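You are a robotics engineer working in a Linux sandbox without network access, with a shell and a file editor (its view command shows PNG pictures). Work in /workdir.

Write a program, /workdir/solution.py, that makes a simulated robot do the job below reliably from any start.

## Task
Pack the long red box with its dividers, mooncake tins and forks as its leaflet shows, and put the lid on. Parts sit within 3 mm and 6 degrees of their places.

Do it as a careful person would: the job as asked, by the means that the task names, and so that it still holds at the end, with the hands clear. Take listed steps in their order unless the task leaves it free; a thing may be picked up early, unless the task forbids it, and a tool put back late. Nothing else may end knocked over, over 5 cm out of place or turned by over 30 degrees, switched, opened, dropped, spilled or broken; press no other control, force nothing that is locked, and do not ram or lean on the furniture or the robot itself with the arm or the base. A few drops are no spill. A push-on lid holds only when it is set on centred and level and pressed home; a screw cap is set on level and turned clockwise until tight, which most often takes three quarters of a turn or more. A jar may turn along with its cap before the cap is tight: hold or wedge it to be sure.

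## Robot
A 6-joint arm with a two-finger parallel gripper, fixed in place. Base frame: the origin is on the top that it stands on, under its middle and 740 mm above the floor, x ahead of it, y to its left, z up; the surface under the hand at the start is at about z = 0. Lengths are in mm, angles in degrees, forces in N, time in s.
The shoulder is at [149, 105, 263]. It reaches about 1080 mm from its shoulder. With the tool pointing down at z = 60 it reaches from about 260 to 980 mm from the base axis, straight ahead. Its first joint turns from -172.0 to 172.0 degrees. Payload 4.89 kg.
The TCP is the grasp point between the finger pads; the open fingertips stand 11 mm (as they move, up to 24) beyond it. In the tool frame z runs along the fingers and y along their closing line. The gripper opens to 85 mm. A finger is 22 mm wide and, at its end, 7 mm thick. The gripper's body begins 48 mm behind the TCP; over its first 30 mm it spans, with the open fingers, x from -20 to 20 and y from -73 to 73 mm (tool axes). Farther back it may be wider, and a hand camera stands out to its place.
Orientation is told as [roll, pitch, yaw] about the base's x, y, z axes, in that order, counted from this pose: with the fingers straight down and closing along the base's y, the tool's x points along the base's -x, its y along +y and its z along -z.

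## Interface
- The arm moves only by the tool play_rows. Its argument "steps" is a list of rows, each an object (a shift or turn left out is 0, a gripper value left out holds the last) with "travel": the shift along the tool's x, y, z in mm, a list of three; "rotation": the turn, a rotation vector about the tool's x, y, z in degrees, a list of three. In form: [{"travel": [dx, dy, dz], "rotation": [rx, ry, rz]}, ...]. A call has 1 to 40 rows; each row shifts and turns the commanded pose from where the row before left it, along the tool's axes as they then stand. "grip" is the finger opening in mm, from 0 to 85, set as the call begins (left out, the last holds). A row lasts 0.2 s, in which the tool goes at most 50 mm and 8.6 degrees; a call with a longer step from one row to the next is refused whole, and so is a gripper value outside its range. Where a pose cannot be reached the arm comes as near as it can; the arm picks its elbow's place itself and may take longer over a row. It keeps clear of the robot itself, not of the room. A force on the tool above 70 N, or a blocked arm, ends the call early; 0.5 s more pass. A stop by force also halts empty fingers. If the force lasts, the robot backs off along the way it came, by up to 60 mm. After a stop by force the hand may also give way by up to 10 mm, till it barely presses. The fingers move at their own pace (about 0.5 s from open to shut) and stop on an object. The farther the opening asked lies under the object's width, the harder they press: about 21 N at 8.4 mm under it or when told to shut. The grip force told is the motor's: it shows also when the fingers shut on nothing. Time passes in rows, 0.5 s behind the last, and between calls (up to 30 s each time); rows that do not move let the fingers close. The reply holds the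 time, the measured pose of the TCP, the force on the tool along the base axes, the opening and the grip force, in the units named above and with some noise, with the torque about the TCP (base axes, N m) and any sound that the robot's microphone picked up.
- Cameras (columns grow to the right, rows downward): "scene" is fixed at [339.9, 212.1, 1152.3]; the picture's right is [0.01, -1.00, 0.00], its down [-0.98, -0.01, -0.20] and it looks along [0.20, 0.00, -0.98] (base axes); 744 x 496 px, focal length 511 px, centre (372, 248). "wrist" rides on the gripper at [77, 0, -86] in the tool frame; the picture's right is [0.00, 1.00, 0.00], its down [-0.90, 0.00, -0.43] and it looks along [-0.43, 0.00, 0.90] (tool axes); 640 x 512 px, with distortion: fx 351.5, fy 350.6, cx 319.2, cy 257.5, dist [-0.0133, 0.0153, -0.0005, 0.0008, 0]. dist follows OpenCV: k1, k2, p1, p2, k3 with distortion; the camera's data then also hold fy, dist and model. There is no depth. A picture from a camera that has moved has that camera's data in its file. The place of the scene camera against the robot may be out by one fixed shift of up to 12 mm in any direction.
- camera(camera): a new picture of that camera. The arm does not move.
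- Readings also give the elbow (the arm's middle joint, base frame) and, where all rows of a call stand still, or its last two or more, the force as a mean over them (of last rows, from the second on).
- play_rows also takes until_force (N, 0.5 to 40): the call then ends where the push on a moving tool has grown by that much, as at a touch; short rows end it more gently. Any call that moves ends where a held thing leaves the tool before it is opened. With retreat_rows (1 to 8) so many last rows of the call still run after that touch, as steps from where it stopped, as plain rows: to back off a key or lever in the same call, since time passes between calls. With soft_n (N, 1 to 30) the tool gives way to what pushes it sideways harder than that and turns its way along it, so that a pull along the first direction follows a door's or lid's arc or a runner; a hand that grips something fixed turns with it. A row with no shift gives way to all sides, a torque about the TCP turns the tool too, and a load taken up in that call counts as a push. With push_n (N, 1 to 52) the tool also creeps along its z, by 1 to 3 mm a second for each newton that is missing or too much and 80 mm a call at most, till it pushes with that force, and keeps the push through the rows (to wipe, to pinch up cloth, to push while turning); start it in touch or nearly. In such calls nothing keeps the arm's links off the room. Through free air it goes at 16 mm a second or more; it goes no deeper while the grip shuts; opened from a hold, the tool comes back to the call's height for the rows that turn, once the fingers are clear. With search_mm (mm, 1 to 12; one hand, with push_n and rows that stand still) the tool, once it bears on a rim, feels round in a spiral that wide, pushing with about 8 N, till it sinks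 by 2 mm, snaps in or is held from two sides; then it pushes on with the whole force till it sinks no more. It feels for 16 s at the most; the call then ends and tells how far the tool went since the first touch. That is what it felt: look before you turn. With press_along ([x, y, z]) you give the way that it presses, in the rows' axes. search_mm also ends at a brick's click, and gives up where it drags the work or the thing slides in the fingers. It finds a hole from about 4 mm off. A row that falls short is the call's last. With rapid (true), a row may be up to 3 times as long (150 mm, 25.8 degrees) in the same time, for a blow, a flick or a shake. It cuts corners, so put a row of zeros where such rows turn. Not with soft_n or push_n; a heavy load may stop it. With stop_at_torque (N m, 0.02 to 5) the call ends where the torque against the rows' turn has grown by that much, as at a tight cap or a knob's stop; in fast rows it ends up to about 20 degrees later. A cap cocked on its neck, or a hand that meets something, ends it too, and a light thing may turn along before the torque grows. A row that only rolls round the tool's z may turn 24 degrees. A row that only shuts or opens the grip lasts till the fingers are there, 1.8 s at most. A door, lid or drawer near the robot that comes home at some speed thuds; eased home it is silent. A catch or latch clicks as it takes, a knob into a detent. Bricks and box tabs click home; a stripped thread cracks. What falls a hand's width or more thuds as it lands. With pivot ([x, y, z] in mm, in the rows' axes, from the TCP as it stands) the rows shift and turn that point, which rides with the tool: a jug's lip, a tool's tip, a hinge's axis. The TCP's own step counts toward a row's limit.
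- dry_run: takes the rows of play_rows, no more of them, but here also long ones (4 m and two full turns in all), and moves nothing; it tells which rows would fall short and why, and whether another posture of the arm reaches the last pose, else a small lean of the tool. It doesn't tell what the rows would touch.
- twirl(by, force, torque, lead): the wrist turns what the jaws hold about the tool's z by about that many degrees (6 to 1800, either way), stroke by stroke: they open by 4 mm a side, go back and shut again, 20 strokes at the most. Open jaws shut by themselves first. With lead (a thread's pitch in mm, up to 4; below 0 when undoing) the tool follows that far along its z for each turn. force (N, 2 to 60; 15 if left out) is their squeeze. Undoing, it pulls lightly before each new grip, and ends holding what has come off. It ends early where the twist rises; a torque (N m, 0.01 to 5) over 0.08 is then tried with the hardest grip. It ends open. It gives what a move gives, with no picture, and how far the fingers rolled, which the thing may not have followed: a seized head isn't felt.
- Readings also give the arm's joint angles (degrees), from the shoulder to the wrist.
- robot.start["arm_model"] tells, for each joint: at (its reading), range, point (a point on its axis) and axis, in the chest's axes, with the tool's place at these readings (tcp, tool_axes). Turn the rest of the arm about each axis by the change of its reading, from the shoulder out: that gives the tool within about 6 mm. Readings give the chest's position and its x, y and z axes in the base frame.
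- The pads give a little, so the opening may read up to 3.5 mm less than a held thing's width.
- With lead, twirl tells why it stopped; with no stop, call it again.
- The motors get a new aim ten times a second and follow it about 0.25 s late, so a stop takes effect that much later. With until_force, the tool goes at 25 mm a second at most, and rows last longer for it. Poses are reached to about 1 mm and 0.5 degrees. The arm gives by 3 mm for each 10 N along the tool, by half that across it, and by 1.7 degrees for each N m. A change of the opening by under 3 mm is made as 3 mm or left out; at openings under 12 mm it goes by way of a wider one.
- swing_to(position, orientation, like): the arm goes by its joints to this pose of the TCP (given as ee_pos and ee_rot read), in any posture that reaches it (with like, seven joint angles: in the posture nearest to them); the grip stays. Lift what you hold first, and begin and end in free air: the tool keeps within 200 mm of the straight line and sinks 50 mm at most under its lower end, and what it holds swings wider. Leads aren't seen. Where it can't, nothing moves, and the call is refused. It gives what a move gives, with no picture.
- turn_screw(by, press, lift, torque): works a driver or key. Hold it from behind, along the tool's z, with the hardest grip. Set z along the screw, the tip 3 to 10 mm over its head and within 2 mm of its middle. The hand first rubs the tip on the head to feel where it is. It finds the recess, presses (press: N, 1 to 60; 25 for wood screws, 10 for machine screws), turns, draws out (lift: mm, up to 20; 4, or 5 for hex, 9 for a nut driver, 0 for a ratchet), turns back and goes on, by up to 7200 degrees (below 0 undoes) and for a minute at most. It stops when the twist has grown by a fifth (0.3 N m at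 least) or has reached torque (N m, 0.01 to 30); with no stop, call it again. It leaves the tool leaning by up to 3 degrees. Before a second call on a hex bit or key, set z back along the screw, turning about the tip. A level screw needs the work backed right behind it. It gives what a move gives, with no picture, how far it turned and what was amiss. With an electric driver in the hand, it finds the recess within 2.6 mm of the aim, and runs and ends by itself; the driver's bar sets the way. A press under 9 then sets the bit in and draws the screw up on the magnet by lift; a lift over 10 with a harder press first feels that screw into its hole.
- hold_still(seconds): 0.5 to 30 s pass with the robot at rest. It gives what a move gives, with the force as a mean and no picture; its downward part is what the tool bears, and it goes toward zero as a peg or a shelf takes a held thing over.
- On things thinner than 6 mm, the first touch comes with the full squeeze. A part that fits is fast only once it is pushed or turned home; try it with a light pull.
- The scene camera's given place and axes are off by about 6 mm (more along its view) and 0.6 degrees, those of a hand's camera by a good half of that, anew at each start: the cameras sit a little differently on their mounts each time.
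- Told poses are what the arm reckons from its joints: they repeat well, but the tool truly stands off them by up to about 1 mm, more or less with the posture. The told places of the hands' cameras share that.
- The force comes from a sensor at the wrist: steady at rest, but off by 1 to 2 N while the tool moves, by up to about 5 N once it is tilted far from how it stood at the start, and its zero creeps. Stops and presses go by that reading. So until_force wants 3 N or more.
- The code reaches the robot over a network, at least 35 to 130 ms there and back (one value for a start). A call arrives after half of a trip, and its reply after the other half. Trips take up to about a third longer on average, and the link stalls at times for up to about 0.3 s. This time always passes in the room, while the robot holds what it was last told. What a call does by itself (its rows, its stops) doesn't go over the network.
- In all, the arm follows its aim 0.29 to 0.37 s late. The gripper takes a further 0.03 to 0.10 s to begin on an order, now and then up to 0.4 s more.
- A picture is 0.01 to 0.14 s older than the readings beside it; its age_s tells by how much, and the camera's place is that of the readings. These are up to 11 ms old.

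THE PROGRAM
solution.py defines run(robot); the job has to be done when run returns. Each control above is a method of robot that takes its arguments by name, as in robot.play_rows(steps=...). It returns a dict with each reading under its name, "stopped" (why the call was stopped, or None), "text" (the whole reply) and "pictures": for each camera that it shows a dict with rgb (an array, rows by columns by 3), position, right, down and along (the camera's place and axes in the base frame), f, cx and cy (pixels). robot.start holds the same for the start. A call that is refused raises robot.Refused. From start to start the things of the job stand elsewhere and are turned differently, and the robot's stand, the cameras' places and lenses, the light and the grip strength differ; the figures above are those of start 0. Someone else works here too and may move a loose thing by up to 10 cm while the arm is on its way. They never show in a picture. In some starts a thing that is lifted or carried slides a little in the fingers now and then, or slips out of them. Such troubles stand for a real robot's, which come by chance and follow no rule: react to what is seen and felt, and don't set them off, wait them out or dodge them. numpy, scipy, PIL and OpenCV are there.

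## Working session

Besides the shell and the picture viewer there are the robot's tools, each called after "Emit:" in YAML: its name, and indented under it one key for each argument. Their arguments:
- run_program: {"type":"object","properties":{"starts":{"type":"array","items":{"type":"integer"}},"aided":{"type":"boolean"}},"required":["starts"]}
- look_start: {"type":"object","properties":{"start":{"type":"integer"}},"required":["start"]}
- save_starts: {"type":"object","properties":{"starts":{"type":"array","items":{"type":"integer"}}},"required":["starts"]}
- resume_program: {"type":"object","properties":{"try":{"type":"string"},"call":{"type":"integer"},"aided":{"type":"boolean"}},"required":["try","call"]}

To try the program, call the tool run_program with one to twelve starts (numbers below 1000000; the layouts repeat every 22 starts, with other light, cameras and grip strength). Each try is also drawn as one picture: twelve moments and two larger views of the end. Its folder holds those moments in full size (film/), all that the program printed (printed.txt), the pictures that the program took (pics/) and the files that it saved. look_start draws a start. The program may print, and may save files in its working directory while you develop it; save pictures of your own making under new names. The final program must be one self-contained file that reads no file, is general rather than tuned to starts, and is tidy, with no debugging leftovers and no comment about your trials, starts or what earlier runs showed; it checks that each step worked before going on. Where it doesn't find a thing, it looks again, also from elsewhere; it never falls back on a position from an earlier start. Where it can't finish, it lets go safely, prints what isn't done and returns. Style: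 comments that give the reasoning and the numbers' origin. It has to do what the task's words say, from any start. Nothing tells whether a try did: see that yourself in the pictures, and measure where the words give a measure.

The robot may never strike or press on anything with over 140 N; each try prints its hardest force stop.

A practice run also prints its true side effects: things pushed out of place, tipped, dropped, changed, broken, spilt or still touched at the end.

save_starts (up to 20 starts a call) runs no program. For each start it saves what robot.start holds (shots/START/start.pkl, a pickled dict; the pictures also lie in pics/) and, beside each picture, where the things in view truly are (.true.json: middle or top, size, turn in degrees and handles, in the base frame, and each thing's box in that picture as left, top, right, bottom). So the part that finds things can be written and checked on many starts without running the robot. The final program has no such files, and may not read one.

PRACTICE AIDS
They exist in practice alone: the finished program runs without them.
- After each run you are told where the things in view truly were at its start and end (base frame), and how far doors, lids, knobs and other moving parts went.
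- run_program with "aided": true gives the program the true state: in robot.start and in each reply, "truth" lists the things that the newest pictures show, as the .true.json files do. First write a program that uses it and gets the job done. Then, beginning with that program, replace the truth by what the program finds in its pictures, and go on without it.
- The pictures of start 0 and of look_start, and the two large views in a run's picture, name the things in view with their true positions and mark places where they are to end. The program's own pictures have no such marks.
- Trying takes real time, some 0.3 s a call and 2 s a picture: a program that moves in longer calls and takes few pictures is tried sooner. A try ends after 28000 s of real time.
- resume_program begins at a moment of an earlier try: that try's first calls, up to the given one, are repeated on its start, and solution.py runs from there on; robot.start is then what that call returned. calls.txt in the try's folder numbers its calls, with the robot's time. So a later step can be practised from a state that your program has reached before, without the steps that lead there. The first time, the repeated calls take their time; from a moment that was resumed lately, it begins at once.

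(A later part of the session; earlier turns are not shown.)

Emit:
run_program:
  starts: [5,8,10,11,12,13]
  aided: true

```text
start 5: the program ran to its end; ended at 371 s after 220 calls; force stops 0; side effects: none; picture: runs/018_start5/film.png
truly, at the start (base frame, mm): long red box middle [150.0, -442.0, 17.0], turned -47.0 degrees; long gold divider middle [255.0, -659.0, 18.0], turned 3.0 degrees; short gold divider middle [182.0, -698.0, 18.0], turned 3.0 degrees; short gold divider middle [331.0, -690.0, 18.0], turned 3.0 degrees; short gold divider middle [333.0, -725.0, 18.0], turned 3.0 degrees; fork carton middle [184.0, -738.0, 28.0], turned -87.0 degrees; red mooncake tin middle [445.0, -169.0, 21.0], turned 79.0 degrees; red mooncake tin middle [368.0, -75.0, 21.0], turned 26.0 degrees; gold mooncake tin middle [243.0, -65.0, 21.0], turned 174.0 degrees; gold mooncake tin middle [359.0, -173.0, 21.0], turned -9.0 degrees; green mooncake tin middle [207.0, 80.0, 21.0], turned -180.0 degrees; green mooncake tin middle [251.0, -195.0, 21.0], turned -63.0 degrees; blue mooncake tin middle [444.0, 108.0, 21.0], turned 123.0 degrees; blue mooncake tin middle [533.0, -97.0, 21.0], turned 110.0 degrees; long red lid middle [431.0, -397.0, 32.0], turned 102.0 degrees; divider holder middle [257.0, -701.0, 7.0], turned -87.0 degrees
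truly, at the end (base frame, mm): long red box middle [149.0, -442.0, 17.0], turned -47.0 degrees; long gold divider middle [138.0, -430.0, 19.0], turned -47.0 degrees; short gold divider middle [94.0, -383.0, 19.0], turned -137.0 degrees; short gold divider middle [330.0, -690.0, 18.0], turned 3.0 degrees; short gold divider middle [333.0, -724.0, 18.0], turned 3.0 degrees; fork carton middle [184.0, -737.0, 28.0], turned -87.0 degrees; red mooncake tin middle [445.0, -169.0, 21.0], turned 79.0 degrees; red mooncake tin middle [368.0, -75.0, 21.0], turned 26.0 degrees; gold mooncake tin middle [243.0, -65.0, 21.0], turned 174.0 degrees; gold mooncake tin middle [359.0, -173.0, 21.0], turned -9.0 degrees; green mooncake tin middle [207.0, 80.0, 21.0], turned -180.0 degrees; green mooncake tin middle [251.0, -195.0, 21.0], turned -63.0 degrees; blue mooncake tin middle [444.0, 108.0, 21.0], turned 123.0 degrees; blue mooncake tin middle [533.0, -97.0, 21.0], turned 110.0 degrees; long red lid middle [431.0, -397.0, 32.0], turned 102.0 degrees; divider holder middle [257.0, -700.0, 7.0], turned -87.0 degrees
Trying again: there is no clear way for the arm
Trying again: there is no clear way for the arm
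Trying again: there is no clear way for the arm
Trying again: there is no clear way for the arm
Trying again: the short divider does not show in the hand
Trying again: the short divider does not show in the hand
Trying again: the short divider does not show in the hand
Trying again: the short divider does not show in the hand
Not done: the short divider could not be put in its place. Still to pack: short divider, short divider, gold t

start 8: the program ran to its end; ended at 844 s after 438 calls; force stops 0; side effects: none; picture: runs/018_start8/film.png
truly, at the start (base frame, mm): long red box middle [504.0, -178.0, 17.0], turned 16.0 degrees; long gold divider middle [261.0, -245.0, 18.0], turned -77.0 degrees; short gold divider middle [210.0, -180.0, 18.0], turned -77.0 degrees; short gold divider middle [244.0, -326.0, 18.0], turned -77.0 degrees; short gold divider middle [210.0, -334.0, 18.0], turned -77.0 degrees; fork carton middle [171.0, -189.0, 28.0], turned -167.0 degrees; red mooncake tin middle [968.0, -141.0, 21.0], turned -28.0 degrees; red mooncake tin middle [691.0, -410.0, 21.0], turned -29.0 degrees; gold mooncake tin middle [768.0, -203.0, 21.0], turned 139.0 degrees; gold mooncake tin middle [858.0, -253.0, 21.0], turned -123.0 degrees; green mooncake tin middle [838.0, -471.0, 21.0], turned -41.0 degrees; green mooncake tin middle [1000.0, -322.0, 21.0], turned -14.0 degrees; blue mooncake tin middle [992.0, -449.0, 21.0], turned -79.0 degrees; blue mooncake tin middle [759.0, -313.0, 21.0], turned -4.0 degrees; long red lid middle [484.0, -440.0, 32.0], turned -180.0 degrees; gift set leaflet middle [432.0, -649.0, 133.0], turned -174.0 degrees
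truly, at the end (base frame, mm): long red box middle [505.0, -178.0, 17.0], turned 16.0 degrees; long red lid middle [504.0, -179.0, 44.0], turned 16.0 degrees; divider holder middle [220.0, -255.0, 7.0], turned -167.0 degrees
The box is packed and its lid is on.

start 10: the program ran to its end; ended at 756 s after 433 calls; force stops 0; side effects: none; picture: runs/018_start10/film.png
truly, at the start (base frame, mm): long red box middle [513.0, -159.0, 17.0], turned 107.0 degrees; long gold divider middle [295.0, -382.0, 18.0], turned -91.0 degrees; short gold divider middle [262.0, -306.0, 18.0], turned -91.0 degrees; short gold divider middle [259.0, -456.0, 18.0], turned -91.0 degrees; short gold divider middle [224.0, -456.0, 18.0], turned -91.0 degrees; fork carton middle [210.0, -143.0, 19.0], turned -150.0 degrees; red mooncake tin middle [835.0, -474.0, 21.0], turned -121.0 degrees; red mooncake tin middle [709.0, -416.0, 21.0], turned 39.0 degrees; gold mooncake tin middle [783.0, -231.0, 21.0], turned -95.0 degrees; gold mooncake tin middle [961.0, -548.0, 21.0], turned 131.0 degrees; green mooncake tin middle [709.0, -328.0, 21.0], turned -16.0 degrees; green mooncake tin middle [896.0, -247.0, 21.0], turned 165.0 degrees; blue mooncake tin middle [703.0, -126.0, 21.0], turned 136.0 degrees; blue mooncake tin middle [773.0, -609.0, 21.0], turned -70.0 degrees; long red lid middle [482.0, -421.0, 32.0], turned -178.0 degrees; divider holder middle [253.0, -381.0, 7.0], turned 179.0 degrees
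truly, at the end (base frame, mm): long red lid middle [514.0, -157.0, 44.0], turned 107.0 degrees; divider holder middle [252.0, -381.0, 7.0], turned 179.0 degrees
The box is packed and its lid is on.

start 11: the program ran to its end; ended at 789 s after 446 calls; force stops 0; side effects: none; picture: runs/018_start11/film.png
truly, at the start (base frame, mm): long red box middle [409.0, -143.0, 17.0], turned 90.0 degrees; long gold divider middle [230.0, -356.0, 18.0], turned -94.0 degrees; short gold divider middle [200.0, -279.0, 18.0], turned -94.0 degrees; short gold divider middle [189.0, -429.0, 18.0], turned -94.0 degrees; short gold divider middle [155.0, -426.0, 18.0], turned -94.0 degrees; fork carton middle [160.0, -276.0, 28.0], turned 176.0 degrees; red mooncake tin middle [849.0, -534.0, 21.0], turned 81.0 degrees; red mooncake tin middle [694.0, -163.0, 21.0], turned 13.0 degrees; gold mooncake tin middle [768.0, -407.0, 21.0], turned 52.0 degrees; gold mooncake tin middle [995.0, -445.0, 21.0], turned -125.0 degrees; green mooncake tin middle [591.0, -177.0, 21.0], turned 83.0 degrees; green mooncake tin middle [734.0, -278.0, 21.0], turned 83.0 degrees; blue mooncake tin middle [809.0, -110.0, 21.0], turned -13.0 degrees; blue mooncake tin middle [815.0, -282.0, 21.0], turned -129.0 degrees; long red lid middle [446.0, -426.0, 32.0], turned -179.0 degrees; lantern post middle [80.0, -410.0, 53.0], turned -180.0 degrees
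truly, at the end (base frame, mm): long red box middle [409.0, -143.0, 17.0], turned 90.0 degrees; long red lid middle [410.0, -142.0, 44.0], turned 90.0 degrees; divider holder middle [188.0, -354.0, 7.0], turned 176.0 degrees; lantern post middle [80.0, -270.0, 53.0], turned 180.0 degrees; lantern post middle [80.0, -340.0, 53.0], turned -180.0 degrees; lantern post middle [10.0, -270.0, 53.0], turned -180.0 degrees; lantern post middle [80.0, -410.0, 53.0], turned -180.0 degrees
Trying again: the fingers did not shut on the gold tin
Trying again: the red tin caught on something
The box is packed and its lid is on.

start 12: the program ran to its end; ended at 767 s after 417 calls; force stops 0; side effects: none; picture: runs/018_start12/film.png
truly, at the start (base frame, mm): long red box middle [413.0, 120.0, 17.0], turned -125.0 degrees; long gold divider middle [319.0, -102.0, 18.0], turned -56.0 degrees; short gold divider middle [248.0, -60.0, 18.0], turned -56.0 degrees; short gold divider middle [333.0, -184.0, 18.0], turned -56.0 degrees; short gold divider middle [304.0, -203.0, 18.0], turned -56.0 degrees; fork carton middle [215.0, -82.0, 28.0], turned -146.0 degrees; red mooncake tin middle [914.0, 217.0, 21.0], turned 103.0 degrees; red mooncake tin middle [744.0, 390.0, 21.0], turned 5.0 degrees; gold mooncake tin middle [661.0, 229.0, 21.0], turned 99.0 degrees; gold mooncake tin middle [1010.0, 100.0, 21.0], turned 36.0 degrees; green mooncake tin middle [603.0, 318.0, 21.0], turned -9.0 degrees; green mooncake tin middle [919.0, 40.0, 21.0], turned 16.0 degrees; blue mooncake tin middle [843.0, 145.0, 21.0], turned 104.0 degrees; blue mooncake tin middle [727.0, 151.0, 21.0], turned 153.0 degrees; long red lid middle [578.0, -41.0, 32.0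], turned -132.0 degrees; divider holder middle [284.0, -126.0, 7.0], turned -146.0 degrees
truly, at the end (base frame, mm): long red lid middle [412.0, 121.0, 44.0], turned -124.0 degrees; divider holder middle [284.0, -126.0, 7.0], turned -146.0 degrees; gift set leaflet middle [704.0, -218.0, 133.0], turned -134.0 degrees
The box is packed and its lid is on.

start 13: the program ran to its end; ended at 829 s after 427 calls; force stops 0; side effects: none; picture: runs/018_start13/film.png
truly, at the start (base frame, mm): long red box middle [476.0, -220.0, 17.0], turned -175.0 degrees; long gold divider middle [250.0, -327.0, 18.0], turned -84.0 degrees; short gold divider middle [207.0, -256.0, 18.0], turned -84.0 degrees; short gold divider middle [223.0, -406.0, 18.0], turned -84.0 degrees; short gold divider middle [188.0, -409.0, 18.0], turned -84.0 degrees; fork carton middle [167.0, -261.0, 28.0], turned -174.0 degrees; red mooncake tin middle [596.0, -79.0, 21.0], turned 71.0 degrees; red mooncake tin middle [680.0, -227.0, 21.0], turned -12.0 degrees; gold mooncake tin middle [826.0, -340.0, 21.0], turned 64.0 degrees; gold mooncake tin middle [1014.0, -374.0, 21.0], turned -55.0 degrees; green mooncake tin middle [679.0, -495.0, 21.0], turned -16.0 degrees; green mooncake tin middle [838.0, -244.0, 21.0], turned -82.0 degrees; blue mooncake tin middle [713.0, -396.0, 21.0], turned -76.0 degrees; blue mooncake tin middle [966.0, -477.0, 21.0], turned 116.0 degrees; long red lid middle [478.0, -451.0, 32.0], turned 179.0 degrees
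truly, at the end (base frame, mm): long red box middle [477.0, -221.0, 17.0], turned -175.0 degrees; long red lid middle [477.0, -220.0, 44.0], turned -175.0 degrees; divider holder middle [208.0, -332.0, 7.0], turned -174.0 degrees; gift set leaflet middle [438.0, -646.0, 133.0], turned 180.0 degrees
The box is packed and its lid is on.
```

```bash
cd /workdir/dev && cat p1_core.py
```

```text
"""Pack the mooncake gift box as its leaflet shows, and put the lid on.

The leaflet's steps: long divider, three short dividers, gold and red tins,
blue and green tins, fork carton, lid.  Every part goes through one cycle:
look at it from close by, grip it, measure how it sits in the fingers, measure
the box, lower the part under a force guard, let go, and measure where it
stands.  A part that is not in its place goes through the cycle again.

Lengths are in mm, angles in degrees, forces in N.  Poses are 4 x 4 matrices in
the robot's base frame, where the table top is z = 0.  A thing's own frame lies
in the middle of its underside, with x along its length or its lettering.
"""
import contextlib
import itertools

import cv2
import numpy as np
from scipy.ndimage import gaussian_filter1d, minimum_filter1d
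from scipy.sparse.csgraph import connected_components
from scipy.spatial import ConvexHull, cKDTree
from scipy.spatial.transform import Rotation


class Trouble(Exception):
    """A step did not work; the caller looks again and retries."""


# --------------------------------------------------------------------------
# Poses
# --------------------------------------------------------------------------

inv = np.linalg.inv
norm = np.linalg.norm


def pose(x=0.0, y=0.0, z=0.0, yaw=0.0, pitch=0.0, roll=0.0):
    result = np.eye(4)
    result[:3, :3] = Rotation.from_euler('xyz', [roll, pitch, yaw], degrees=True).as_matrix()
    result[:3, 3] = x, y, z
    return result


# The tool with its fingers straight down, closing along y.
DOWN = pose(pitch=180)


def apply(frame, points):
    return np.asarray(points, float) @ frame[:3, :3].T + frame[:3, 3]


def shifted(frame, x=0.0, y=0.0, z=0.0):
    """The frame moved along the base axes."""
    result = frame.copy()
    result[..., :3, 3] += x, y, z
    return result


def wrap(angle):
    return (angle + 180) % 360 - 180


def yaw_of(frame):
    return np.degrees(np.arctan2(frame[1, 0], frame[0, 0]))


def tilt_of(frame):
    return np.degrees(np.arccos(np.clip(frame[2, 2], -1, 1)))


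def gap(a, b):
    """Distance and angle between two poses."""
    turn = Rotation.from_matrix(a[:3, :3].T @ b[:3, :3]).magnitude()
    return norm(a[:3, 3] - b[:3, 3]), np.degrees(turn)


def line(a, b, step):
    """Poses from a (left out) to b, at most step mm and step / 6 degrees apart."""
    distance, angle = gap(a, b)
    count = max(1, int(np.ceil(max(distance, 6 * angle) / step)))
    share = np.arange(1, count + 1)[:, None] / count
    turn = Rotation.from_matrix(a[:3, :3].T @ b[:3, :3]).as_rotvec()
    poses = np.tile(np.eye(4), (count, 1, 1))
    poses[:, :3, :3] = a[:3, :3] @ Rotation.from_rotvec(share * turn).as_matrix()
    poses[:, :3, 3] = a[:3, 3] + share * (b[:3, 3] - a[:3, 3])
    return poses


# --------------------------------------------------------------------------
# The arm's geometry
# --------------------------------------------------------------------------

class Kinematics:
    """Closed-form kinematics of the arm in the posture that it starts in.

    Shoulder, elbow and first wrist joint turn about parallel axes, so they form
    a planar chain; the hand hangs at a fixed offset to the left of that plane.
    """

    # The arm meets itself once the elbow is bent by 160 degrees (dry_run), and
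    # below 12 degrees it is so nearly stretched that small steps swing it widely.
    ELBOW = (12, 156)
    MAST = np.array([-85, -169])    # the axis of the robot's own mast

    def __init__(self, start):
        model = start['arm_model']
        point = np.array(model['point']) + start['chest position']
        left, across = np.array(model['axis'][1]), np.array(model['axis'][5])
        wrist = point[5] + across * ((point[6] - point[5]) @ across)

        def in_plane(a, b):
            return norm(np.cross(point[b] - point[a], left))

        self.origin = point[0]
        self.upper, self.fore = in_plane(1, 3), in_plane(3, 4)
        self.link = norm(wrist - point[5])
        self.offset = (wrist - point[0]) @ left
        self.hand = norm(np.array(model['tcp']) + start['chest position'] - wrist)
        self.limits = np.delete(np.array(model['range']), 2, axis=0) + [3, -3]
        self.limits[2] = self.ELBOW

    @staticmethod
    def plane(q1):
        """Unit vectors ahead in the arm's plane and to the left of it."""
        cos, sin = np.cos(q1), np.sin(q1)
        return np.stack([cos, sin, 0 * q1], -1), np.stack([-sin, cos, 0 * q1], -1)

    def joints(self, tools):
        """Joint angles for an array of tool poses; NaN where out of reach."""
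        axis_x, axis_z = tools[:, :3, 0], tools[:, :3, 2]
        wrist = tools[:, :3, 3] - self.hand * axis_z - self.origin
        with np.errstate(invalid='ignore'):
            q1 = (np.arctan2(wrist[:, 1], wrist[:, 0])
                  - np.arcsin(self.offset / norm(wrist[:, :2], axis=1)))
            ahead, left = self.plane(q1)
            link = np.cross(axis_z, left)
            link /= norm(link, axis=1)[:, None]
            end = wrist - self.link * link
            reach, rise = (end * ahead).sum(1), end[:, 2]
            q3 = np.arccos((reach ** 2 + rise ** 2 - self.upper ** 2 - self.fore ** 2)
                           / (2 * self.upper * self.fore))
            q2 = np.arctan2(reach, rise) - np.arctan2(self.fore * np.sin(q3),
                                                      self.upper + self.fore * np.cos(q3))
            q4 = q2 + q3 + np.arctan2(link[:, 2], (link * ahead).sum(1))
            q5 = np.arccos((axis_z * left).sum(1))
            q6 = np.arctan2(-(axis_x * np.cross(axis_z, link)).sum(1), -(axis_x * link).sum(1))
            q = np.degrees(np.stack([q1, q2, q3, q4, q5, q6], 1))
            # 90 mm keeps the wrist housing in front of the base column.
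            good = ((q >= self.limits[:, 0]) & (q <= self.limits[:, 1])).all(1) & (reach > 90)
        q[~good | self.meets_mast(q)] = np.nan
        return q

    def meets_mast(self, q):
        """The distances are where dry_run refuses; the forearm is thickest at its ends."""
        elbow, end, _, left = self.chain(q)
        share = np.linspace(0, 1, 11)
        forearm = elbow[:, None, :2] + share[:, None] * (end - elbow)[:, None, :2]
        least = np.interp(share, (0.2, 0.3, 0.6, 0.7), (87, 70, 70, 94))
        return ((norm(forearm - self.MAST, axis=2) < least).any(1)
                | (norm((elbow + 60 * left)[:, :2] - self.MAST, axis=1) < 112))

    def chain(self, q):
        """Elbow, forearm's end, wrist link's direction and the plane's left."""
        q = np.radians(q)
        ahead, left = self.plane(q[:, 0])

        def along(angle):
            return ahead * np.sin(angle)[:, None] + np.outer(np.cos(angle), [0, 0, 1])

        elbow = self.origin + self.upper * along(q[:, 1])
        end = elbow + self.fore * along(q[:, 1] + q[:, 2])
        return elbow, end, along(np.pi / 2 + q[:, 1] + q[:, 2] - q[:, 3]), left

    def tools(self, q):
        """Tool poses for an array of joint angles."""
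        _, end, link, left = self.chain(q)
        q5, q6 = np.radians(q[:, 4:5]), np.radians(q[:, 5:6])
        axis_z = left * np.cos(q5) + np.cross(left, link) * np.sin(q5)
        axis_x = -link * np.cos(q6) - np.cross(axis_z, link) * np.sin(q6)
        tcp = end + self.offset * left + self.link * link + self.hand * axis_z
        poses = np.tile(np.eye(4), (len(q), 1, 1))
        poses[:, :3] = np.stack([axis_x, np.cross(axis_z, axis_x), axis_z, tcp], 2)
        return poses

    def radius(self, point):
        return norm(np.asarray(point)[:2] - self.origin[:2])


def fingertip(opening):
    """How far the fingertips stand beyond the TCP.

    Each finger swings on a 57.5 mm link, which gives the 11 mm told for the
    open hand and the 24 mm at which shut fingers touch the table.
    """
    return np.sqrt(57.5 ** 2 - (opening / 2 - 5.5) ** 2) - 33


def hand_spheres(opening):
    """The hand as spheres (x, y, z, radius) in the tool frame.

    The fingers are traced closely, as they work next to other things.  The
    rest is measured in scene pictures and has about 5 mm to spare.
    """
    half, tip = opening / 2, fingertip(opening)
    knee = np.array([56 + opening * 0.07, -64 - opening * 0.28])
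    knuckle = np.array([half + 25, tip - 51])
    outline = [(half + 1, tip - 1, 1), (half + 6, tip - 1, 1), (half + 6, tip - 9, 4),
               (half + 8, tip - 19, 6), (half + 10, tip - 30, 6), (half + 15, tip - 41, 8),
               (*knuckle, 9), (*(knuckle + knee) / 2, 9), (*knee, 10)]
    fingers = [(x * (11 - min(radius, 4)), side * y, z, radius)
               for y, z, radius in outline for side in (-1, 1) for x in (-1, 0, 1)]
    body = [(0, 0, z, 44) for z in (-100, -135, -170, -205)]
    return np.array(fingers + body + [(0, 0, -242, 58), (83, 0, -97, 27), (55, 0, -108, 16),
                                      (-44, 0, -100, 32)], float)


class Solid:
    """An obstacle: a block, or a cylinder about its z, that stands on its frame."""

    def __init__(self, frame, size, is_round=False):
        self.into = inv(frame)
        self.half = np.array(size, float) / 2
        self.is_round = is_round

    def distance(self, points):
        local = np.abs(apply(self.into, points) - [0, 0, self.half[2]])
        if self.is_round:
            out = np.stack([norm(local[..., :2], axis=-1), local[..., 2]], -1) - self.half[1:]
        else:
            out = local - self.half
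        return norm(np.maximum(out, 0), axis=-1) + np.minimum(out.max(-1), 0)

    def hides(self, eye, points):
        """Which points lie behind the solid's block, or within a millimetre of that."""
        middle = np.array([0, 0, self.half[2]])
        return is_blocked(apply(self.into, eye) - middle, apply(self.into, points) - middle,
                          -self.half - 1, self.half + 1)[1]


# The table, and the robot's own plate, base column and mast as the pictures show them.
FIXED_SOLIDS = [Solid(pose(z=-100), (4000, 4000, 100)),
                Solid(pose(21, -40.5, 68), (262, 355, 34)),
                Solid(pose(60, 0, 100), (160, 160, 240), True),
                Solid(pose(*Kinematics.MAST, 100), (90, 90, 1200), True)]


def clearance(kin, tools, opening, solids, load=None):
    """Least distance from the arm, hand and load to the solids, for each tool pose.

    It is minus infinity for a pose out of reach.  load holds points of a carried
    thing in the tool frame.
    """
    q = kin.joints(tools)
    reachable = ~np.isnan(q[:, 0])
    result = np.full(len(tools), -np.inf)
    if not reachable.any():
        return result
    tools = tools[reachable]
    spheres = hand_spheres(opening)
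    if load is not None:
        spheres = np.vstack([spheres, np.column_stack([load, np.zeros(len(load))])])
    hand = spheres[:, :3] @ tools[:, :3, :3].transpose(0, 2, 1) + tools[:, None, :3, 3]
    elbow, end, _, left = kin.chain(q[reachable])
    # The forearm and the two wrist housings are about 45 mm in radius; 58 leaves a margin.
    links = np.stack([end + (elbow - end) * share for share in (0, 0.2, 0.4, 0.6, 0.8)]
                     + [end + left * side for side in (-20, 65, kin.offset)], 1)
    least = np.min([(solid.distance(hand) - spheres[:, 3]).min(1)
                    for solid in FIXED_SOLIDS + solids], 0)
    for solid in FIXED_SOLIDS[:1] + solids:
        least = np.minimum(least, solid.distance(links).min(1) - 58)
    # The upper arm (radius 62) runs beside the plane, on the same side as the hand.
    upper = (elbow - kin.origin)[:, None]
    away = hand - (kin.origin + kin.offset * left)[:, None]
    share = np.clip((away * upper).sum(2, keepdims=True) / kin.upper ** 2, 0, 1)
    own = (norm(away - share * upper, axis=2) - spheres[:, 3]).min(1) - 62
    result[reachable] = np.minimum(least, own)
    return result


# --------------------------------------------------------------------------
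# Moving
# --------------------------------------------------------------------------

class Arm:
    """Moves the tool.  Rows always start from the measured pose, so errors don't add up."""

    FAST = 45           # mm a row; the limits are 50 mm and 8.6 degrees
    TOUCH = 6.0         # N; the moving sensor's noise reaches 4 N
    MARGIN = 12         # mm kept from everything while travelling
    LOOSE = 67          # just over the lid's knob, which is the tallest of the job's things

    def __init__(self, robot):
        self.robot = robot
        self.kin = Kinematics(robot.start)
        self.read(robot.start)

    def read(self, reply):
        self.reply = reply
        self.tool = pose(*reply['ee_pos'], *reply['ee_rot'][::-1]) @ DOWN
        self.opening = reply['opening']
        self.force = np.array(reply.get('mean force', reply['wrist_force']))

    def play(self, poses, rest=2, **options):
        """Runs through the poses and rests; tells whether the call was stopped early.

        Two still rows let the lagging arm settle, which pictures need.
        """
        rows, last = [], self.tool
        for target in poses:
            step = inv(last) @ target
            rows.append({'travel': step[:3, 3].tolist(),
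                         'rotation': Rotation.from_matrix(step[:3, :3]).as_rotvec(degrees=True).tolist()})
            last = target
        rows += [{'travel': [0, 0, 0]}] * rest
        for first in range(0, len(rows), 40):
            self.read(self.robot.play_rows(steps=rows[first:first + 40], **options))
            if self.reply['stopped']:
                return True
        return False

    def grip(self, opening):
        self.play([], rest=3, grip=float(opening))

    def move(self, goal, step=15):
        """A straight move through free air."""
        if self.play(line(self.tool, goal, step)) or gap(self.tool, goal)[0] > 6:
            raise Trouble(f"a move ended early: {self.reply['stopped'] or 'out of reach'}")

    def settle(self, goal):
        """Moves to the goal and takes out the millimetre that a move may miss by."""
        for _ in range(4):
            distance, angle = gap(self.tool, goal)
            if distance < 0.3 and angle < 0.17:
                break
            self.move(goal, 10)

    def feel(self, goal, step, limit=TOUCH):
        """Moves straight until something pushes back; tells whether it got to the goal.

        The force stop also trips on noise.  That happens anywhere, whereas a real
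        obstacle stops the tool twice at the same place.
        """
        stopped_at = None
        while self.play(line(self.tool, goal, step), until_force=limit):
            if 'as much as was asked' not in self.reply['stopped']:
                raise Trouble(f"a guarded move ended: {self.reply['stopped']}")
            if gap(self.tool, goal)[0] < 2.5:
                break
            if stopped_at is not None and gap(self.tool, stopped_at)[0] < 1.5:
                return False
            stopped_at = self.tool
        return True

    def raised(self, tool, height):
        """The pose lifted to that height, and drawn in or out as far as reach requires."""
        out = tool[:2, 3] - self.kin.origin[:2]
        lift = max(0, height - tool[2, 3])
        for share in (0, 0.3, -0.3, 0.7, -0.7, 1.2):
            lifted = shifted(tool, *(-share * lift * out / norm(out)), lift)
            if not np.isnan(self.kin.joints(lifted[None])).any():
                return lifted
        return None

    def crossing(self, a, b, bow):
        """Poses from a to b, turned as the joints would, which avoids the wrist's end stops.

        With bow 0 the TCP goes straight; with 1 it follows the joints' arc round the base.
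        """
        ends = self.kin.joints(np.array([a, b]))
        count = max(1, int(gap(a, b)[0] / self.FAST))
        while True:
            share = np.linspace(0, 1, count + 1)[:, None]
            poses = self.kin.tools(ends[0] + share * (ends[1] - ends[0]))
            straight = a[:3, 3] + share * (b[:3, 3] - a[:3, 3])
            poses[:, :3, 3] = straight + [bow, bow, 0] * (poses[:, :3, 3] - straight)
            longest = (np.array([gap(p, n) for p, n in zip(poses, poses[1:])]) / [self.FAST, 8]).max()
            if longest <= 1:
                return poses[1:]
            count = int(count * longest) + 1

    def arch(self, start, goal, room, lowest):
        """The lowest clear way up, across and down, or None; room gives the poses' clearance."""
        # Where an end lies closer to something than the margin, the way only must not get worse.
        need = np.minimum(room(np.array([start, goal])) - 1, self.MARGIN)
        for height in np.arange(max(min(start[2, 3], goal[2, 3]), lowest), 520, 15):
            a, b = self.raised(start, height), self.raised(goal, height)
            if a is None or b is None:
                continue
            up, down = line(start, a, 25), line(b, goal, 25)
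            if room(up).min() < need[0] or room(down).min() < need[1]:
                continue
            # Only a short crossing may be as tight as its ends.
            least = max(need.min(), 1) if gap(a, b)[0] < 60 else self.MARGIN
            for bow in (0, 0.5, 1):
                across = self.crossing(a, b, bow)
                between = np.concatenate([line(p, n, 15) for p, n in zip([a, *across], across)])
                if room(between).min() >= least:
                    # Each leg's last pose is repeated, as the lagging arm would cut the corner.
                    legs = (start, up), (a, across), (b, down)
                    return [p for first, leg in legs if max(gap(first, leg[-1])) > 0.05 or len(leg) > 1
                            for p in (*leg, leg[-1])]
        return None

    def sidestep(self, room):
        """A level step to where there is most room above: out from under the robot's plate, say."""
        need = min(room(self.tool[None])[0] - 1, self.MARGIN)

        def worth(end):
            if room(line(self.tool, end, 5)).min() < need:
                return -np.inf
            above = room(line(end, shifted(end, z=80), 10)).min()
            return min(above, 2 * self.MARGIN) - 0.05 * gap(self.tool, end)[0]

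        return max([self.tool] + [shifted(self.tool, *apply(pose(yaw=bearing), (length, 0, 0)))
                                  for length in (25, 50, 100) for bearing in range(0, 360, 30)], key=worth)

    def route(self, goal, solids, load=None):
        """A clear way to the goal, or None.  Low is best: what slips out then has least way to fall."""
        def room(poses):
            return clearance(self.kin, poses, max(self.opening, 0), solids, load)

        if room(goal[None])[0] < -2:
            return None
        # A loose thing may have been moved unseen, so the way passes over the tallest of them.
        hang = self.tool[2, 3] - apply(self.tool, [(0, 0, 24)] if load is None else load)[:, 2].min()
        way = self.arch(self.tool, goal, room, self.LOOSE + hang)
        if way is None:
            aside = self.sidestep(room)
            way = self.arch(aside, goal, room, self.LOOSE + hang)
            return way and [*line(self.tool, aside, 10), aside, *way]
        return way

    def travel(self, goal, solids, load=None):
        way = self.route(goal, solids, load)
        if way is None:
            raise Trouble('there is no clear way for the arm')
        if self.play(way, rest=1) or gap(self.tool, goal)[0] > 10:
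            raise Trouble(f"a move ended early: {self.reply['stopped'] or 'out of reach'}")
```

```bash
cd /workdir/dev && sed -n '75,140p' ../runs/018_start5/log.txt | cut -c1-190; grep -n "TROUBLE\|MOVED" -B3 -A3 ../runs/018_start11/log.txt | cut -c1-200
```

```text
  #98 camera wrist p33
    fit[confirm] short divider q=1.00 d=[-0.1 -0.3 -0.  -0.   0.  -0. ] sd=[0.1 0.  0.  0.  0.  0. ]
put #105 t=186.2 cpu=24 open 2.9 grip 18.1
  #107 camera wrist p34
    fit[<genexpr>] short divider q=0.97 d=[ 0.2 -0.3 -0.   0.   0.   0.1] sd=[0.  0.1 0.  0.  0.  0.1]
  #109 camera wrist p35
    fit[confirm] box q=0.98 d=[-0.2  0.1 -0.  -0.   0.  -0. ] sd=[0.1 0.  0.  0.  0.  0. ]
  #115 play_rows t=202.7 pos=[152.5, -419.7, 51.5] open=2.9 F=[-0.3, -0.2, 1.2] stopped=stopped in row 15: FORCE heard=None []
  #116 play_rows t=204.0 pos=[152.5, -419.7, 51.5] open=2.9 F=[-0.3, -0.2, 0.8] stopped=stopped in row 3: FORCE heard=None []
level #117 t=206.5 cpu=24 
  TROUBLE in level: there is no clear way for the arm
  TROUBLE in put: there is no clear way for the arm
  >> Trying again: there is no clear way for the arm
recover #117 t=206.5 cpu=24 open 2.9 at [ 153.  -418.1  102.3]
put #118 t=207.9 cpu=24 open 2.9 grip 18.4
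  #120 camera wrist p36
    fit[<genexpr>] short divider q=0.75 d=[ 0.   0.3  0.  -0.   0.  -0.1] sd=[0.  0.1 0.  0.  0.  0.1]
  #122 camera wrist p37
    fit[confirm] box q=0.98 d=[-0.1 -0.7 -0.  -0.   0.   0.1] sd=[0.1 0.  0.  0.  0.  0. ]
  #128 play_rows t=222.2 pos=[152.8, -419.9, 51.4] open=2.9 F=[0.2, 0.5, 0.7] stopped=stopped in row 14: FORCE heard=None []
  #129 play_rows t=223.4 pos=[152.7, -419.9, 51.3] open=2.9 F=[0.4, 0.0, 0.6] stopped=stopped in row 3: FORCE heard=None []
level #130 t=226.0 cpu=24 
  TROUBLE in level: there is no clear way for the arm
  TROUBLE in put: there is no clear way for the arm
  >> Trying again: there is no clear way for the arm
recover #130 t=226.0 cpu=24 open 2.9 at [ 152.5 -419.1  102.8]
put #131 t=227.4 cpu=24 open 2.9 grip 19.0
  #133 camera wrist p38
    fit[<genexpr>] short divider q=0.75 d=[0.  0.1 0.  0.  0.  0.1] sd=[0.  0.1 0.  0.  0.  0.1]
  #135 camera wrist p39
    fit[confirm] box q=0.98 d=[-0.1  0.3 -0.   0.   0.   0. ] sd=[0.1 0.  0.  0.  0.  0. ]
  #141 play_rows t=241.5 pos=[152.8, -419.0, 52.2] open=2.9 F=[-0.2, -0.6, 0.9] stopped=stopped in row 14: FORCE heard=None []
  #142 play_rows t=242.8 pos=[152.8, -419.0, 52.1] open=2.9 F=[-0.2, -0.4, 1.2] stopped=stopped in row 3: FORCE heard=None []
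level #143 t=245.3 cpu=25 
  TROUBLE in level: there is no clear way for the arm
  TROUBLE in put: there is no clear way for the arm
  >> Trying again: there is no clear way for the arm
recover #143 t=245.3 cpu=25 open 2.9 at [ 152.4 -419.   103.1]
put #144 t=246.7 cpu=25 open 2.9 grip 18.4
  #146 camera wrist p40
    fit[<genexpr>] short divider q=0.75 d=[-0.1 -0.2  0.   0.   0.  -0. ] sd=[0.  0.1 0.  0.  0.  0.1]
  #148 camera wrist p41
    fit[confirm] box q=0.98 d=[-0.4  0.1 -0.  -0.   0.  -0. ] sd=[0.1 0.  0.  0.  0.  0. ]
  #154 play_rows t=261.5 pos=[150.8, -418.8, 49.2] open=2.9 F=[-0.6, 0.8, 1.6] stopped=stopped in row 17: FORCE heard=None []
  #155 play_rows t=262.7 pos=[150.8, -418.8, 49.1] open=2.9 F=[-0.3, -0.1, 0.8] stopped=stopped in row 3: FORCE heard=None []
level #156 t=265.3 cpu=25 
  TROUBLE in level: there is no clear way for the arm
  TROUBLE in put: there is no clear way for the arm
  >> Trying again: there is no clear way for the arm
recover #156 t=265.3 cpu=25 open 2.9 at [ 151.3 -418.9  102.9]
put #157 t=266.7 cpu=25 open 2.9 grip 18.8
  #159 camera wrist p42
    fit[<genexpr>] short divider q=0.32 d=[-0.1  0.2  0.  -0.   0.  -0. ] sd=[0.  0.2 0.  0.  0.  0.2]
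  #161 camera wrist p43
    fit[<genexpr>] short divider q=0.32 d=[-0.2  0.1  0.  -0.   0.  -0. ] sd=[0.  0.2 0.  0.  0.  0.2]
  #163 camera wrist p44
    fit[<genexpr>] short divider q=0.34 d=[-0.8  0.1  0.   0.   0.  -0. ] sd=[0.  0.2 0.  0.  0.  0.2]
  TROUBLE in put: the short divider does not show in the hand
  >> Trying again: the short divider does not show in the hand
recover #163 t=273.3 cpu=25 open 2.9 at [ 188.3 -419.1  102.4]
put #164 t=274.8 cpu=25 open 2.9 grip 18.5
  #166 camera wrist p45
    fit[<genexpr>] short divider q=0.29 d=[-0.4  0.2  0.  -0.   0.  -0. ] sd=[0.  0.2 0.  0.  0.  0.2]
  #168 camera wrist p46
    fit[<genexpr>] short divider q=0.47 d=[-0.1 -0.3  0.   0.   0.   0.2] sd=[0.  0.1 0.  0.  0.  0.1]
  #170 camera wrist p47
148-take #191 t=327.0 cpu=41 gold tin at [ 994.2 -444.4   -0. ] yaw -125.4 hold [  2.7 -10.1  54.1] yaw -75 lean 30
149-  #195 camera wrist p53
150-    fit[confirm] gold tin q=0.97 d=[ 0.  -0.1 -0.   0.   0.   0. ] sd=[0. 0. 0. 0. 0. 0.]
151:  TROUBLE in take: the fingers did not shut on the gold tin
152-  >> Trying again: the fingers did not shut on the gold tin
153-recover #201 t=349.2 cpu=41 open 41.2 at [ 983.7 -441.3   54. ]
154-locate #203 t=353.2 cpu=41 gold tin at [ 994.1 -444.4   -0. ] yaw -125.4
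155-  #206 camera wrist p54
156:  MOVED gold tin [-68.6 -43.    0.    0.   -0.   -0.5]
157-take #206 t=356.6 cpu=42 gold tin at [ 998.8 -363.6   -0. ] yaw -125.9 hold [ -2.7 -10.1  54.1] yaw 75 lean 30
158-  #209 camera wrist p55
159-    fit[confirm] gold tin q=0.97 d=[ 0.3  1.   0.  -0.   0.   0.1] sd=[0. 0. 0. 0. 0. 0.]
--
200-    fit[confirm] box q=1.00 d=[-0.2 -0.1  0.  -0.   0.  -0.1] sd=[0.1 0.1 0.  0.  0.  0. ]
201-  #269 play_rows t=477.6 pos=[438.9, -252.0, 63.7] open=50.8 F=[1.1, 0.0, 0.4] stopped=stopped in row 18: FORCE heard=None []
202-  #270 play_rows t=478.8 pos=[438.7, -251.8, 63.7] open=50.8 F=[0.7, 0.5, 0.1] stopped=stopped in row 3: FORCE heard=None []
203:  TROUBLE in put: the red tin caught on something
204-  >> Trying again: the red tin caught on something
205-recover #271 t=481.5 cpu=48 open 50.8 at [ 438.8 -250.5  121.5]
206-put #272 t=482.8 cpu=48 open 50.8 grip 26.7
```

```bash
cd /workdir/dev && cat p4_job.py | head -420
```

```text
# --------------------------------------------------------------------------
# The job
# --------------------------------------------------------------------------

class Grip:
    """How a kind of part is taken."""

    def __init__(self, width, wide, tight, loose, tips, offsets, yaws, spread, drop=0, rolls=(0,)):
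        """width is the part's between the pads; wide, tight and loose are the openings asked to
        come, to hold and to let go; tips is the fingertips' height on the part; offsets, yaws and
        rolls are where along it and how turned the hand may be; spread is how far it may then sit
        off in the fingers; drop is how far above its seat it may be let go."""
        self.width, self.wide, self.tight, self.loose = width, wide, tight, loose
        self.spread, self.drop = spread, drop
        choices = list(itertools.product(offsets, yaws, (0, 6, -6, 12, -12, 20, -20, 30, -30, 40, -40), rolls))
        # The hand leans about its closing line, which lowers one corner of the 22 mm pads.
        # Rolled, it has to reach deeper for its upper finger to bear.
        self.holds = np.array([pose(0, 0, tips + 11 * np.sin(np.radians(abs(lean))) - abs(roll) / 4, yaw)
                               @ pose(-offset, pitch=lean, roll=roll) @ DOWN @ pose(z=-fingertip(width))
                               for offset, yaw, lean, roll in choices])
        # Held off its middle, a part is apt to swing in the fingers; a roll is the last resort.
        self.cost = np.array([0.15 * abs(offset) + 40 * bool(roll) for offset, _, _, roll in choices])


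# A held divider is seen edge-on, which shows neither its height nor its slope.
EDGE_ON = 3, 1, FIXED, FIXED, FIXED, 0.4
# Tins and carton are held by the part that stands above the box's rim.  The carton cracks in a
# full grip, so it gets 2.5 mm of squeeze, about 7 N.
TIN_GRIP = Grip(51, 68, 41, 58, 30.5, [0], np.arange(0, 360, 7.5), (3, 3, 3, 4, 4, 4), drop=2)
GRIPS = {**dict.fromkeys(TINS, TIN_GRIP),
         LONG: Grip(3, 18, 0, 13, 11, range(0, 101, 5), (0, 180), EDGE_ON),
         SHORT: Grip(3, 18, 0, 13, 11, [*range(-45, -16, 4), *range(17, 46, 4)], (0, 180), EDGE_ON),
         CARTON: Grip(24, 40, 21.5, 33, 25, range(-48, 49, 12), (0, 180), (3, 1, 3, FIXED, 4, 1), drop=7,
                      rolls=(0, 12, -12, 20, -20)),
         LID: Grip(28, 50, 15, 45, 45, [0], (90, 270), (2, 2, 2, 3, 2, 3))}

# The leaflet's steps, with each part's place in the box's frame, whose +x end is the fork bay.
# The main bay's middle is at x = -16, and its cells are 64.5 by 66.2 mm apart.
COLUMNS = -16 + 64.5 * np.array([-1.5, -0.5, 0.5, 1.5])
DIVIDERS = [(LONG, pose(-16, 0, FLOOR))] + [(SHORT, pose(-16 + 64.5 * notch, 0, FLOOR, 90)) for notch in (-1, 0, 1)]
CONTENTS = [(tin, pose(COLUMNS[column], 33.1 * row, FLOOR)) for tin, column, row in (
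    (GOLD, 2, 1), (GOLD, 1, -1), (RED, 3, 1), (RED, 0, -1),
    (BLUE, 0, 1), (BLUE, 3, -1), (GREEN, 1, 1), (GREEN, 2, -1))] + [(CARTON, pose(129, 0, FLOOR, 90))]
# Each stage hides the one before, which is therefore inspected once more as a whole.
STAGES = DIVIDERS, CONTENTS, [(LID, pose(z=12))]


class Goal:
    """A place in the box, which follows the box, or else a place on the table."""

    def __init__(self, place, box=None):
        self.place, self.box = place, box

    def frame(self):
        return self.place if self.box is None else self.box.frame @ self.place


class Packer:
    TRIES = 8

    def __init__(self, robot):
        self.bench = Bench(robot)
        self.arm = self.bench.arm
        self.done = []

    # ----- planning

    def room(self, thing, tools, opening, heights):
        """Clearance from the box or holder and their contents, and from everything else."""
        bench = self.bench
        exact = [other for other in bench.things if other is not thing
                 and (other.kind in (BOX, HOLDER) or other.position[2] > 3)]
        groups = [solid for other in exact for solid in other.solids()], bench.solids(exact + [thing])
        return [np.min([clearance(self.arm.kin, shifted(tools, z=height), opening, solids)
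                        for height in heights], 0) for solids in groups]

    def effort(self, thing, tools, opening, heights):
        """The cost of working at each tool pose; infinite where there is no room."""
        exact, rough = self.room(thing, tools, opening, heights)
        cost = self.bench.strain(tools) + 2 * np.maximum(18 - rough, 0) + 2 * np.maximum(2.5 - exact, 0)
        return np.where((exact > 0.8) & (rough > 0), cost, np.inf)

    def skew(self, kind, holds):
        """How far from straight down the camera sees a held divider's end, in degrees.

        A divider has 1.4 mm of end play.  Seen from straight above, its end shows
        where it is, however high it sits in the fingers.
        """
        cameras = holds @ self.bench.camera
        sight = kind.size * [0.5, 0, 1] * np.sign(holds[:, :3, 0] + [0, 0, 2]) - cameras[:, :3, 3]
        seen = np.einsum('ni,nij->nj', sight, cameras[:, :3, :3])
        return np.where(seen[:, 1] > -0.66 * seen[:, 2],
                        np.degrees(np.arctan2(np.abs(sight[:, 0]), -sight[:, 2])), np.inf)

    def choose(self, thing, goals):
        """The best hold (tool pose in the thing's frame) with the goal that it suits, or None."""
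        grip = GRIPS[thing.kind]
        if thing is self.bench.held:
            holds, take = inv(thing.in_hand)[None], np.zeros(1)
        else:
            take = grip.cost + self.effort(thing, thing.frame @ grip.holds, grip.wide, (0, 16, 32, 50))
            if isinstance(thing.kind, Divider):
                take += self.skew(thing.kind, grip.holds)
            holds, take = grip.holds[take < np.inf], take[take < np.inf]
        if not len(holds):
            raise Trouble(f'the {thing.kind} cannot be reached')
        if not goals:
            return None
        # What is held askew is too uncertain for the box.
        askew = np.where(np.abs(holds[:, 2, 1]) > 0.17, np.inf, 0)
        costs = np.array([take + self.effort(thing, goal.frame() @ holds, grip.loose, (grip.drop, 30, 60))
                          + (askew if goal.box else 0) for goal in goals])
        goal, hold = np.unravel_index(costs.argmin(), costs.shape)
        return (holds[hold], goals[goal]) if costs.min() < np.inf else None

    def free_spots(self, thing):
        """Places on the open table between the things, in easy reach, for a change of grip."""
        bench, kin = self.bench, self.arm.kin
        x, y = np.meshgrid(*[np.arange(-450, 451, 20)] * 2)
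        spots = bench.box.position * (1, 1, 0) + np.column_stack([x.ravel(), y.ravel(), np.zeros(x.size)])
        sides = ConvexHull(np.vstack([other.corners() for other in bench.things])[:, :2]).equations
        spots = spots[(spots[:, :2] @ sides[:, :2].T + sides[:, 2]).max(1) < -25]
        room = np.min([solid.distance(spots + (0, 0, z)) for z in (5, 45, 90)
                       for solid in bench.solids([thing]) + FIXED_SOLIDS[1:]], 0)
        room[BOX.covers(apply(inv(bench.box.frame), spots))] = 0
        room -= thing.kind.size[0] / 2
        reach = norm(spots[:, :2] - kin.origin[:2], axis=1)
        cost = (4 * np.maximum(55 - room, 0) + np.maximum(np.abs(reach - 570) - 200, 0)
                + 0.1 * norm(spots - thing.position, axis=1))
        spots = spots[room > 15][np.argsort(cost[room > 15])[:12:4]]

        def bearing(point):
            return np.degrees(np.arctan2(point[1] - kin.origin[1], point[0] - kin.origin[0]))

        yaw = yaw_of(thing.frame) - bearing(thing.position)
        return [Goal(pose(*spot, yaw + bearing(spot) + turn)) for spot in spots for turn in (0, 45, -45)]

    # ----- handling

    def take(self, thing, hold):
        """Grips the thing and lifts it clear."""
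        bench, arm, grip = self.bench, self.arm, GRIPS[thing.kind]
        arm.grip(grip.wide)
        bench.travel(shifted(thing.frame @ hold, z=50))
        seen = thing.frame
        if not bench.confirm(thing, bench.look()) or gap(seen, thing.frame)[0] > 5:
            raise Trouble(f'the {thing.kind} is not where it was')
        target = thing.frame @ hold
        arm.settle(shifted(target, z=26))
        if not arm.feel(target, 3):
            raise Trouble(f'the fingers met something on their way to the {thing.kind}')
        arm.grip(grip.tight)
        # The pads give, so the opening may read up to 3.5 mm less than the width.
        if not max(grip.width - 4, 1.5) < arm.opening < grip.width + 2.5:
            raise Trouble(f'the fingers did not shut on the {thing.kind}')
        bench.held, thing.in_hand, thing.origin = thing, inv(hold), thing.frame
        thing.in_hand[2, 3] += (inv(arm.tool) @ target)[2, 3]
        # A slow lift clears the box's rim, or as much as the robot's overhanging plate allows.
        lifts = np.array([shifted(arm.tool, z=height) for height in range(32, 8, -4)])
        arm.move(lifts[(clearance(arm.kin, lifts, grip.width, [], bench.load()) > 4).argmax()], 6)

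    def in_hand(self, thing):
        """Measures how the thing sits in the fingers; returns the view, or None if it didn't show."""
        view = self.bench.look(past_load=False)
        pad = apply(inv(thing.in_hand), (0, 0, 15))
        # It may have slid down by more than a fit can follow.
        slides = [0] if isinstance(thing.kind, Divider) else [0, 5, 10]
        frame, quality, error = max((fit(thing.kind, [view], shifted(thing.frame, z=-slide),
                                         GRIPS[thing.kind].spread, (16, 12, 8, 5, 3, 2, 2), pivot=pad)
                                     for slide in slides), key=lambda found: found[1])
        # What is held is known, so a match that glare has halved will do.
        if quality < 0.55 or error[0] > 1:
            return None
        thing.frame, thing.in_hand = frame, inv(self.arm.tool) @ frame
        view.hide(thing.corners())
        return view

    def hover(self, thing, goal, aside=0, turn=0):
        """Takes the held thing over its goal, or as far as can be to the camera's side of it."""
        bench = self.bench
        # From higher up, the box's ends show beside the lid.
        tool = shifted(goal.frame() @ pose(yaw=turn) @ inv(thing.in_hand), z=85 if thing.kind is LID else 62)
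        tools = np.array([shifted(tool, *share * aside * tool[:2, 0]) for share in (1, 0.7, 0.4, 0)])
        room = clearance(self.arm.kin, tools, self.arm.opening, bench.solids(), bench.load())
        bench.travel(tools[np.minimum(room, Arm.MARGIN + 2).argmax()])

    def line_up(self, thing, goal):
        """Measures the held thing and the box from over the goal; returns the tool pose that seats it."""
        bench, is_divider = self.bench, isinstance(thing.kind, Divider)
        # A divider's end shows best against the box's dark floor, and the lid has to leave part
        # of the box in sight.  A turn takes the glare off a print.
        for turn in (0, 30, -30):
            self.hover(thing, goal, -33 * (is_divider or thing.kind is LID), turn)
            view = self.in_hand(thing)
            if view is not None:
                break
        else:
            raise Trouble(f'the {thing.kind} does not show in the hand')
        if goal.box is not None:
            if is_divider:
                self.hover(thing, goal, 40)
                view = bench.look()
            if not bench.confirm(goal.box, view):
                self.find_box(thing)
                self.hover(thing, goal)
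        return goal.frame() @ inv(thing.in_hand)

    def find_box(self, thing):
        """Takes a better look at the box with a thing in the hand; only the lid is too big for that."""
        box, before = self.bench.box, self.bench.box.frame
        if thing.kind is LID:
            self.put(thing, Goal(thing.origin))
        self.bench.locate(box)
        if thing.kind is LID or gap(before, box.frame)[0] > 3:
            raise Trouble('the box was not where it had been')

    def level(self, thing):
        """Presses a held divider onto two of the box's walls, which levels it at a known height."""
        bench, arm = self.bench, self.arm
        pad = apply(inv(thing.in_hand), (0, 0, 15))[0]
        # The long one spans the box at a slant; a short one spans a corner, the pads halfway.
        if thing.kind is LONG:
            rests = [pose(z=34, yaw=yaw) for yaw in (45, 135, 225, 315)]
        else:
            rests = [pose(-118, 39 * side, 34, 45 * side + turn) @ pose(-pad)
                     for side in (-1, 1) for turn in (0, 180)]
        tools = bench.box.frame @ np.array(rests) @ inv(thing.in_hand)
        target = tools[self.effort(thing, tools, 3, (0, 40)).argmin()]
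        bench.travel(shifted(target, z=40))
        if arm.feel(shifted(target, z=-8), 3, 10):
            raise Trouble(f'the {thing.kind} did not come to rest on the box')
        thing.in_hand = inv(arm.tool) @ target @ thing.in_hand
        arm.move(shifted(arm.tool, z=20), 8)

    def put(self, thing, goal, attempt=0):
        """Sets the held thing down at the goal and lets go."""
        bench, arm, grip = self.bench, self.arm, GRIPS[thing.kind]
        target = self.line_up(thing, goal)
        if isinstance(thing.kind, Divider):
            # With 0.5 mm of end play, an end may land on the rim; later attempts try both sides.
            target = shifted(target, *(0, 0, 0.7, -0.7, 1.3, -1.3)[attempt % 6] * goal.frame()[:2, 0])
        # Where the fingers would meet the box first, they stop short and the part drops home.
        steps = np.array([shifted(target, z=height) for height in range(20)])
        short = (self.room(thing, steps, grip.loose, [0])[0] > 1).argmax()
        arm.move(shifted(target, z=55), 25)
        arm.settle(shifted(target, z=34))
        # What has to be right down is felt onto its seat.  A tin would shift under that push.
        arm.feel(shifted(target, z=short or (-0.5 if grip.drop else -4)), 2)
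        if arm.tool[2, 3] - target[2, 3] - short > 2.5:
            arm.move(shifted(target, z=62), 8)
            if isinstance(thing.kind, Divider):
                self.level(thing)
            raise Trouble(f'the {thing.kind} caught on something')
        if thing.kind is LID and goal.box is not None:
            # The arm gives by 3 mm for each 10 N, so this presses the lid home.
            arm.feel(shifted(target, z=-10), 2, 15)
            arm.move(target)
        arm.grip(grip.loose)
        bench.held, thing.frame = None, goal.frame()
        arm.move(shifted(arm.tool, z=40), 8)

    def recover(self):
        """Gets the hand clear after a step that failed."""
        bench, arm = self.bench, self.arm
        thing = bench.held
        if thing is not None and arm.opening < max(GRIPS[thing.kind].width - 4, 1.5):
            frame = arm.tool @ thing.in_hand
            bench.held, thing.frame = None, pose(*frame[:2, 3], 0, yaw_of(frame))
        if bench.held is None:
            arm.grip(min(arm.opening + 10, 85))
        arm.play(line(arm.tool, shifted(arm.tool, z=np.clip(110 - arm.tool[2, 3], 0, 60)), 8))

    # ----- the steps

    @staticmethod
    def ways(kind, place):
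        """A divider fits both ways round."""
        return [place, place @ pose(yaw=180)] if isinstance(kind, Divider) else [place]

    def error(self, thing, place):
        """How far a thing's middle is from its place in the box, in mm and degrees."""
        middle = pose(z=thing.kind.size[2] / 2)
        return min((gap(thing.frame @ middle, self.bench.box.frame @ turned @ middle)
                    for turned in self.ways(thing.kind, place)), key=lambda error: error[1])

    def is_placed(self, thing, place, view):
        bench = self.bench
        if self.error(thing, place)[0] > 20:
            return False
        bench.confirm(bench.box, view)
        # A divider was felt to reach the floor, but its foot may have slid sideways.
        spread = (0.5, 3, FIXED, 6, FIXED, 2) if isinstance(thing.kind, Divider) else RESTING
        if thing.kind is CARTON:
            spread = 10, 10, 5, FIXED, 5, 10
        frame, quality, _ = fit(thing.kind, [view], thing.frame, spread, (5, 3, 2, 2), bench.screens(thing))
        distance, angle = self.error(Thing(thing.kind, frame), place)
        print(f'{thing.kind}: {distance:.1f} mm and {angle:.1f} degrees from its place')
        return quality > thing.kind.GOOD and distance < 2.2 and angle < 4

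    def plan(self, thing, place):
        """The hold and the goal for the next move: into the box, or else to a change of grip."""
        choice = (self.choose(thing, [Goal(way, self.bench.box) for way in self.ways(thing.kind, place)])
                  or self.choose(thing, self.free_spots(thing)))
        if choice is None:
            raise Trouble(f'no grip suits the {thing.kind}')
        return choice

    def pack(self, thing, place):
        """Brings a part to its place; returns the view that shows it there."""
        bench = self.bench
        for attempt in range(self.TRIES):
            try:
                if bench.held is None:
                    view = bench.locate(thing)
                    if self.is_placed(thing, place, view):
                        return view
                hold, goal = self.plan(thing, place)
                if bench.held is None:
                    self.take(thing, hold)
                self.put(thing, goal, attempt)
            except Trouble as trouble:
                print(f'Trying again: {trouble}')
                self.recover()
        raise Trouble(f'the {thing.kind} could not be put in its place')

    def run(self):
        bench = self.bench
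        bench.survey()
        for stage in STAGES:
            parts = []
            for kind, place in stage:
                thing = min((thing for thing in bench.all(kind) if thing not in self.done),
                            key=lambda thing: norm(thing.position - bench.box.position))
                view = self.pack(thing, place)
                self.done.append(thing)
                parts.append((thing, place))
            # A later part may have shifted an earlier one.
            for thing, place in parts[-2::-1]:
                if not self.is_placed(thing, place, view):
                    view = self.pack(thing, place)

    def give_up(self):
        """Sets down what is still held, where it came from if need be, and lifts the hand clear."""
        bench, arm, thing = self.bench, self.arm, self.bench.held
        if thing is not None:
            for goal in [*self.free_spots(thing)[::3], Goal(thing.origin)]:
                with contextlib.suppress(Trouble):
                    self.put(thing, goal)
                    break
            else:
                with contextlib.suppress(Trouble):
                    arm.feel(shifted(arm.tool, z=-arm.tool[2, 3]), 3)
                bench.held = None
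        self.recover()


def run(robot):
    packer = Packer(robot)
    try:
        packer.run()
        print('The box is packed and its lid is on.')
    except (Trouble, robot.Refused) as trouble:
        packer.give_up()
        left = [kind for stage in STAGES for kind, _ in stage][len(packer.done):]
        print(f"Not done: {trouble}. Still to pack: {', '.join(map(str, left))}.")
```

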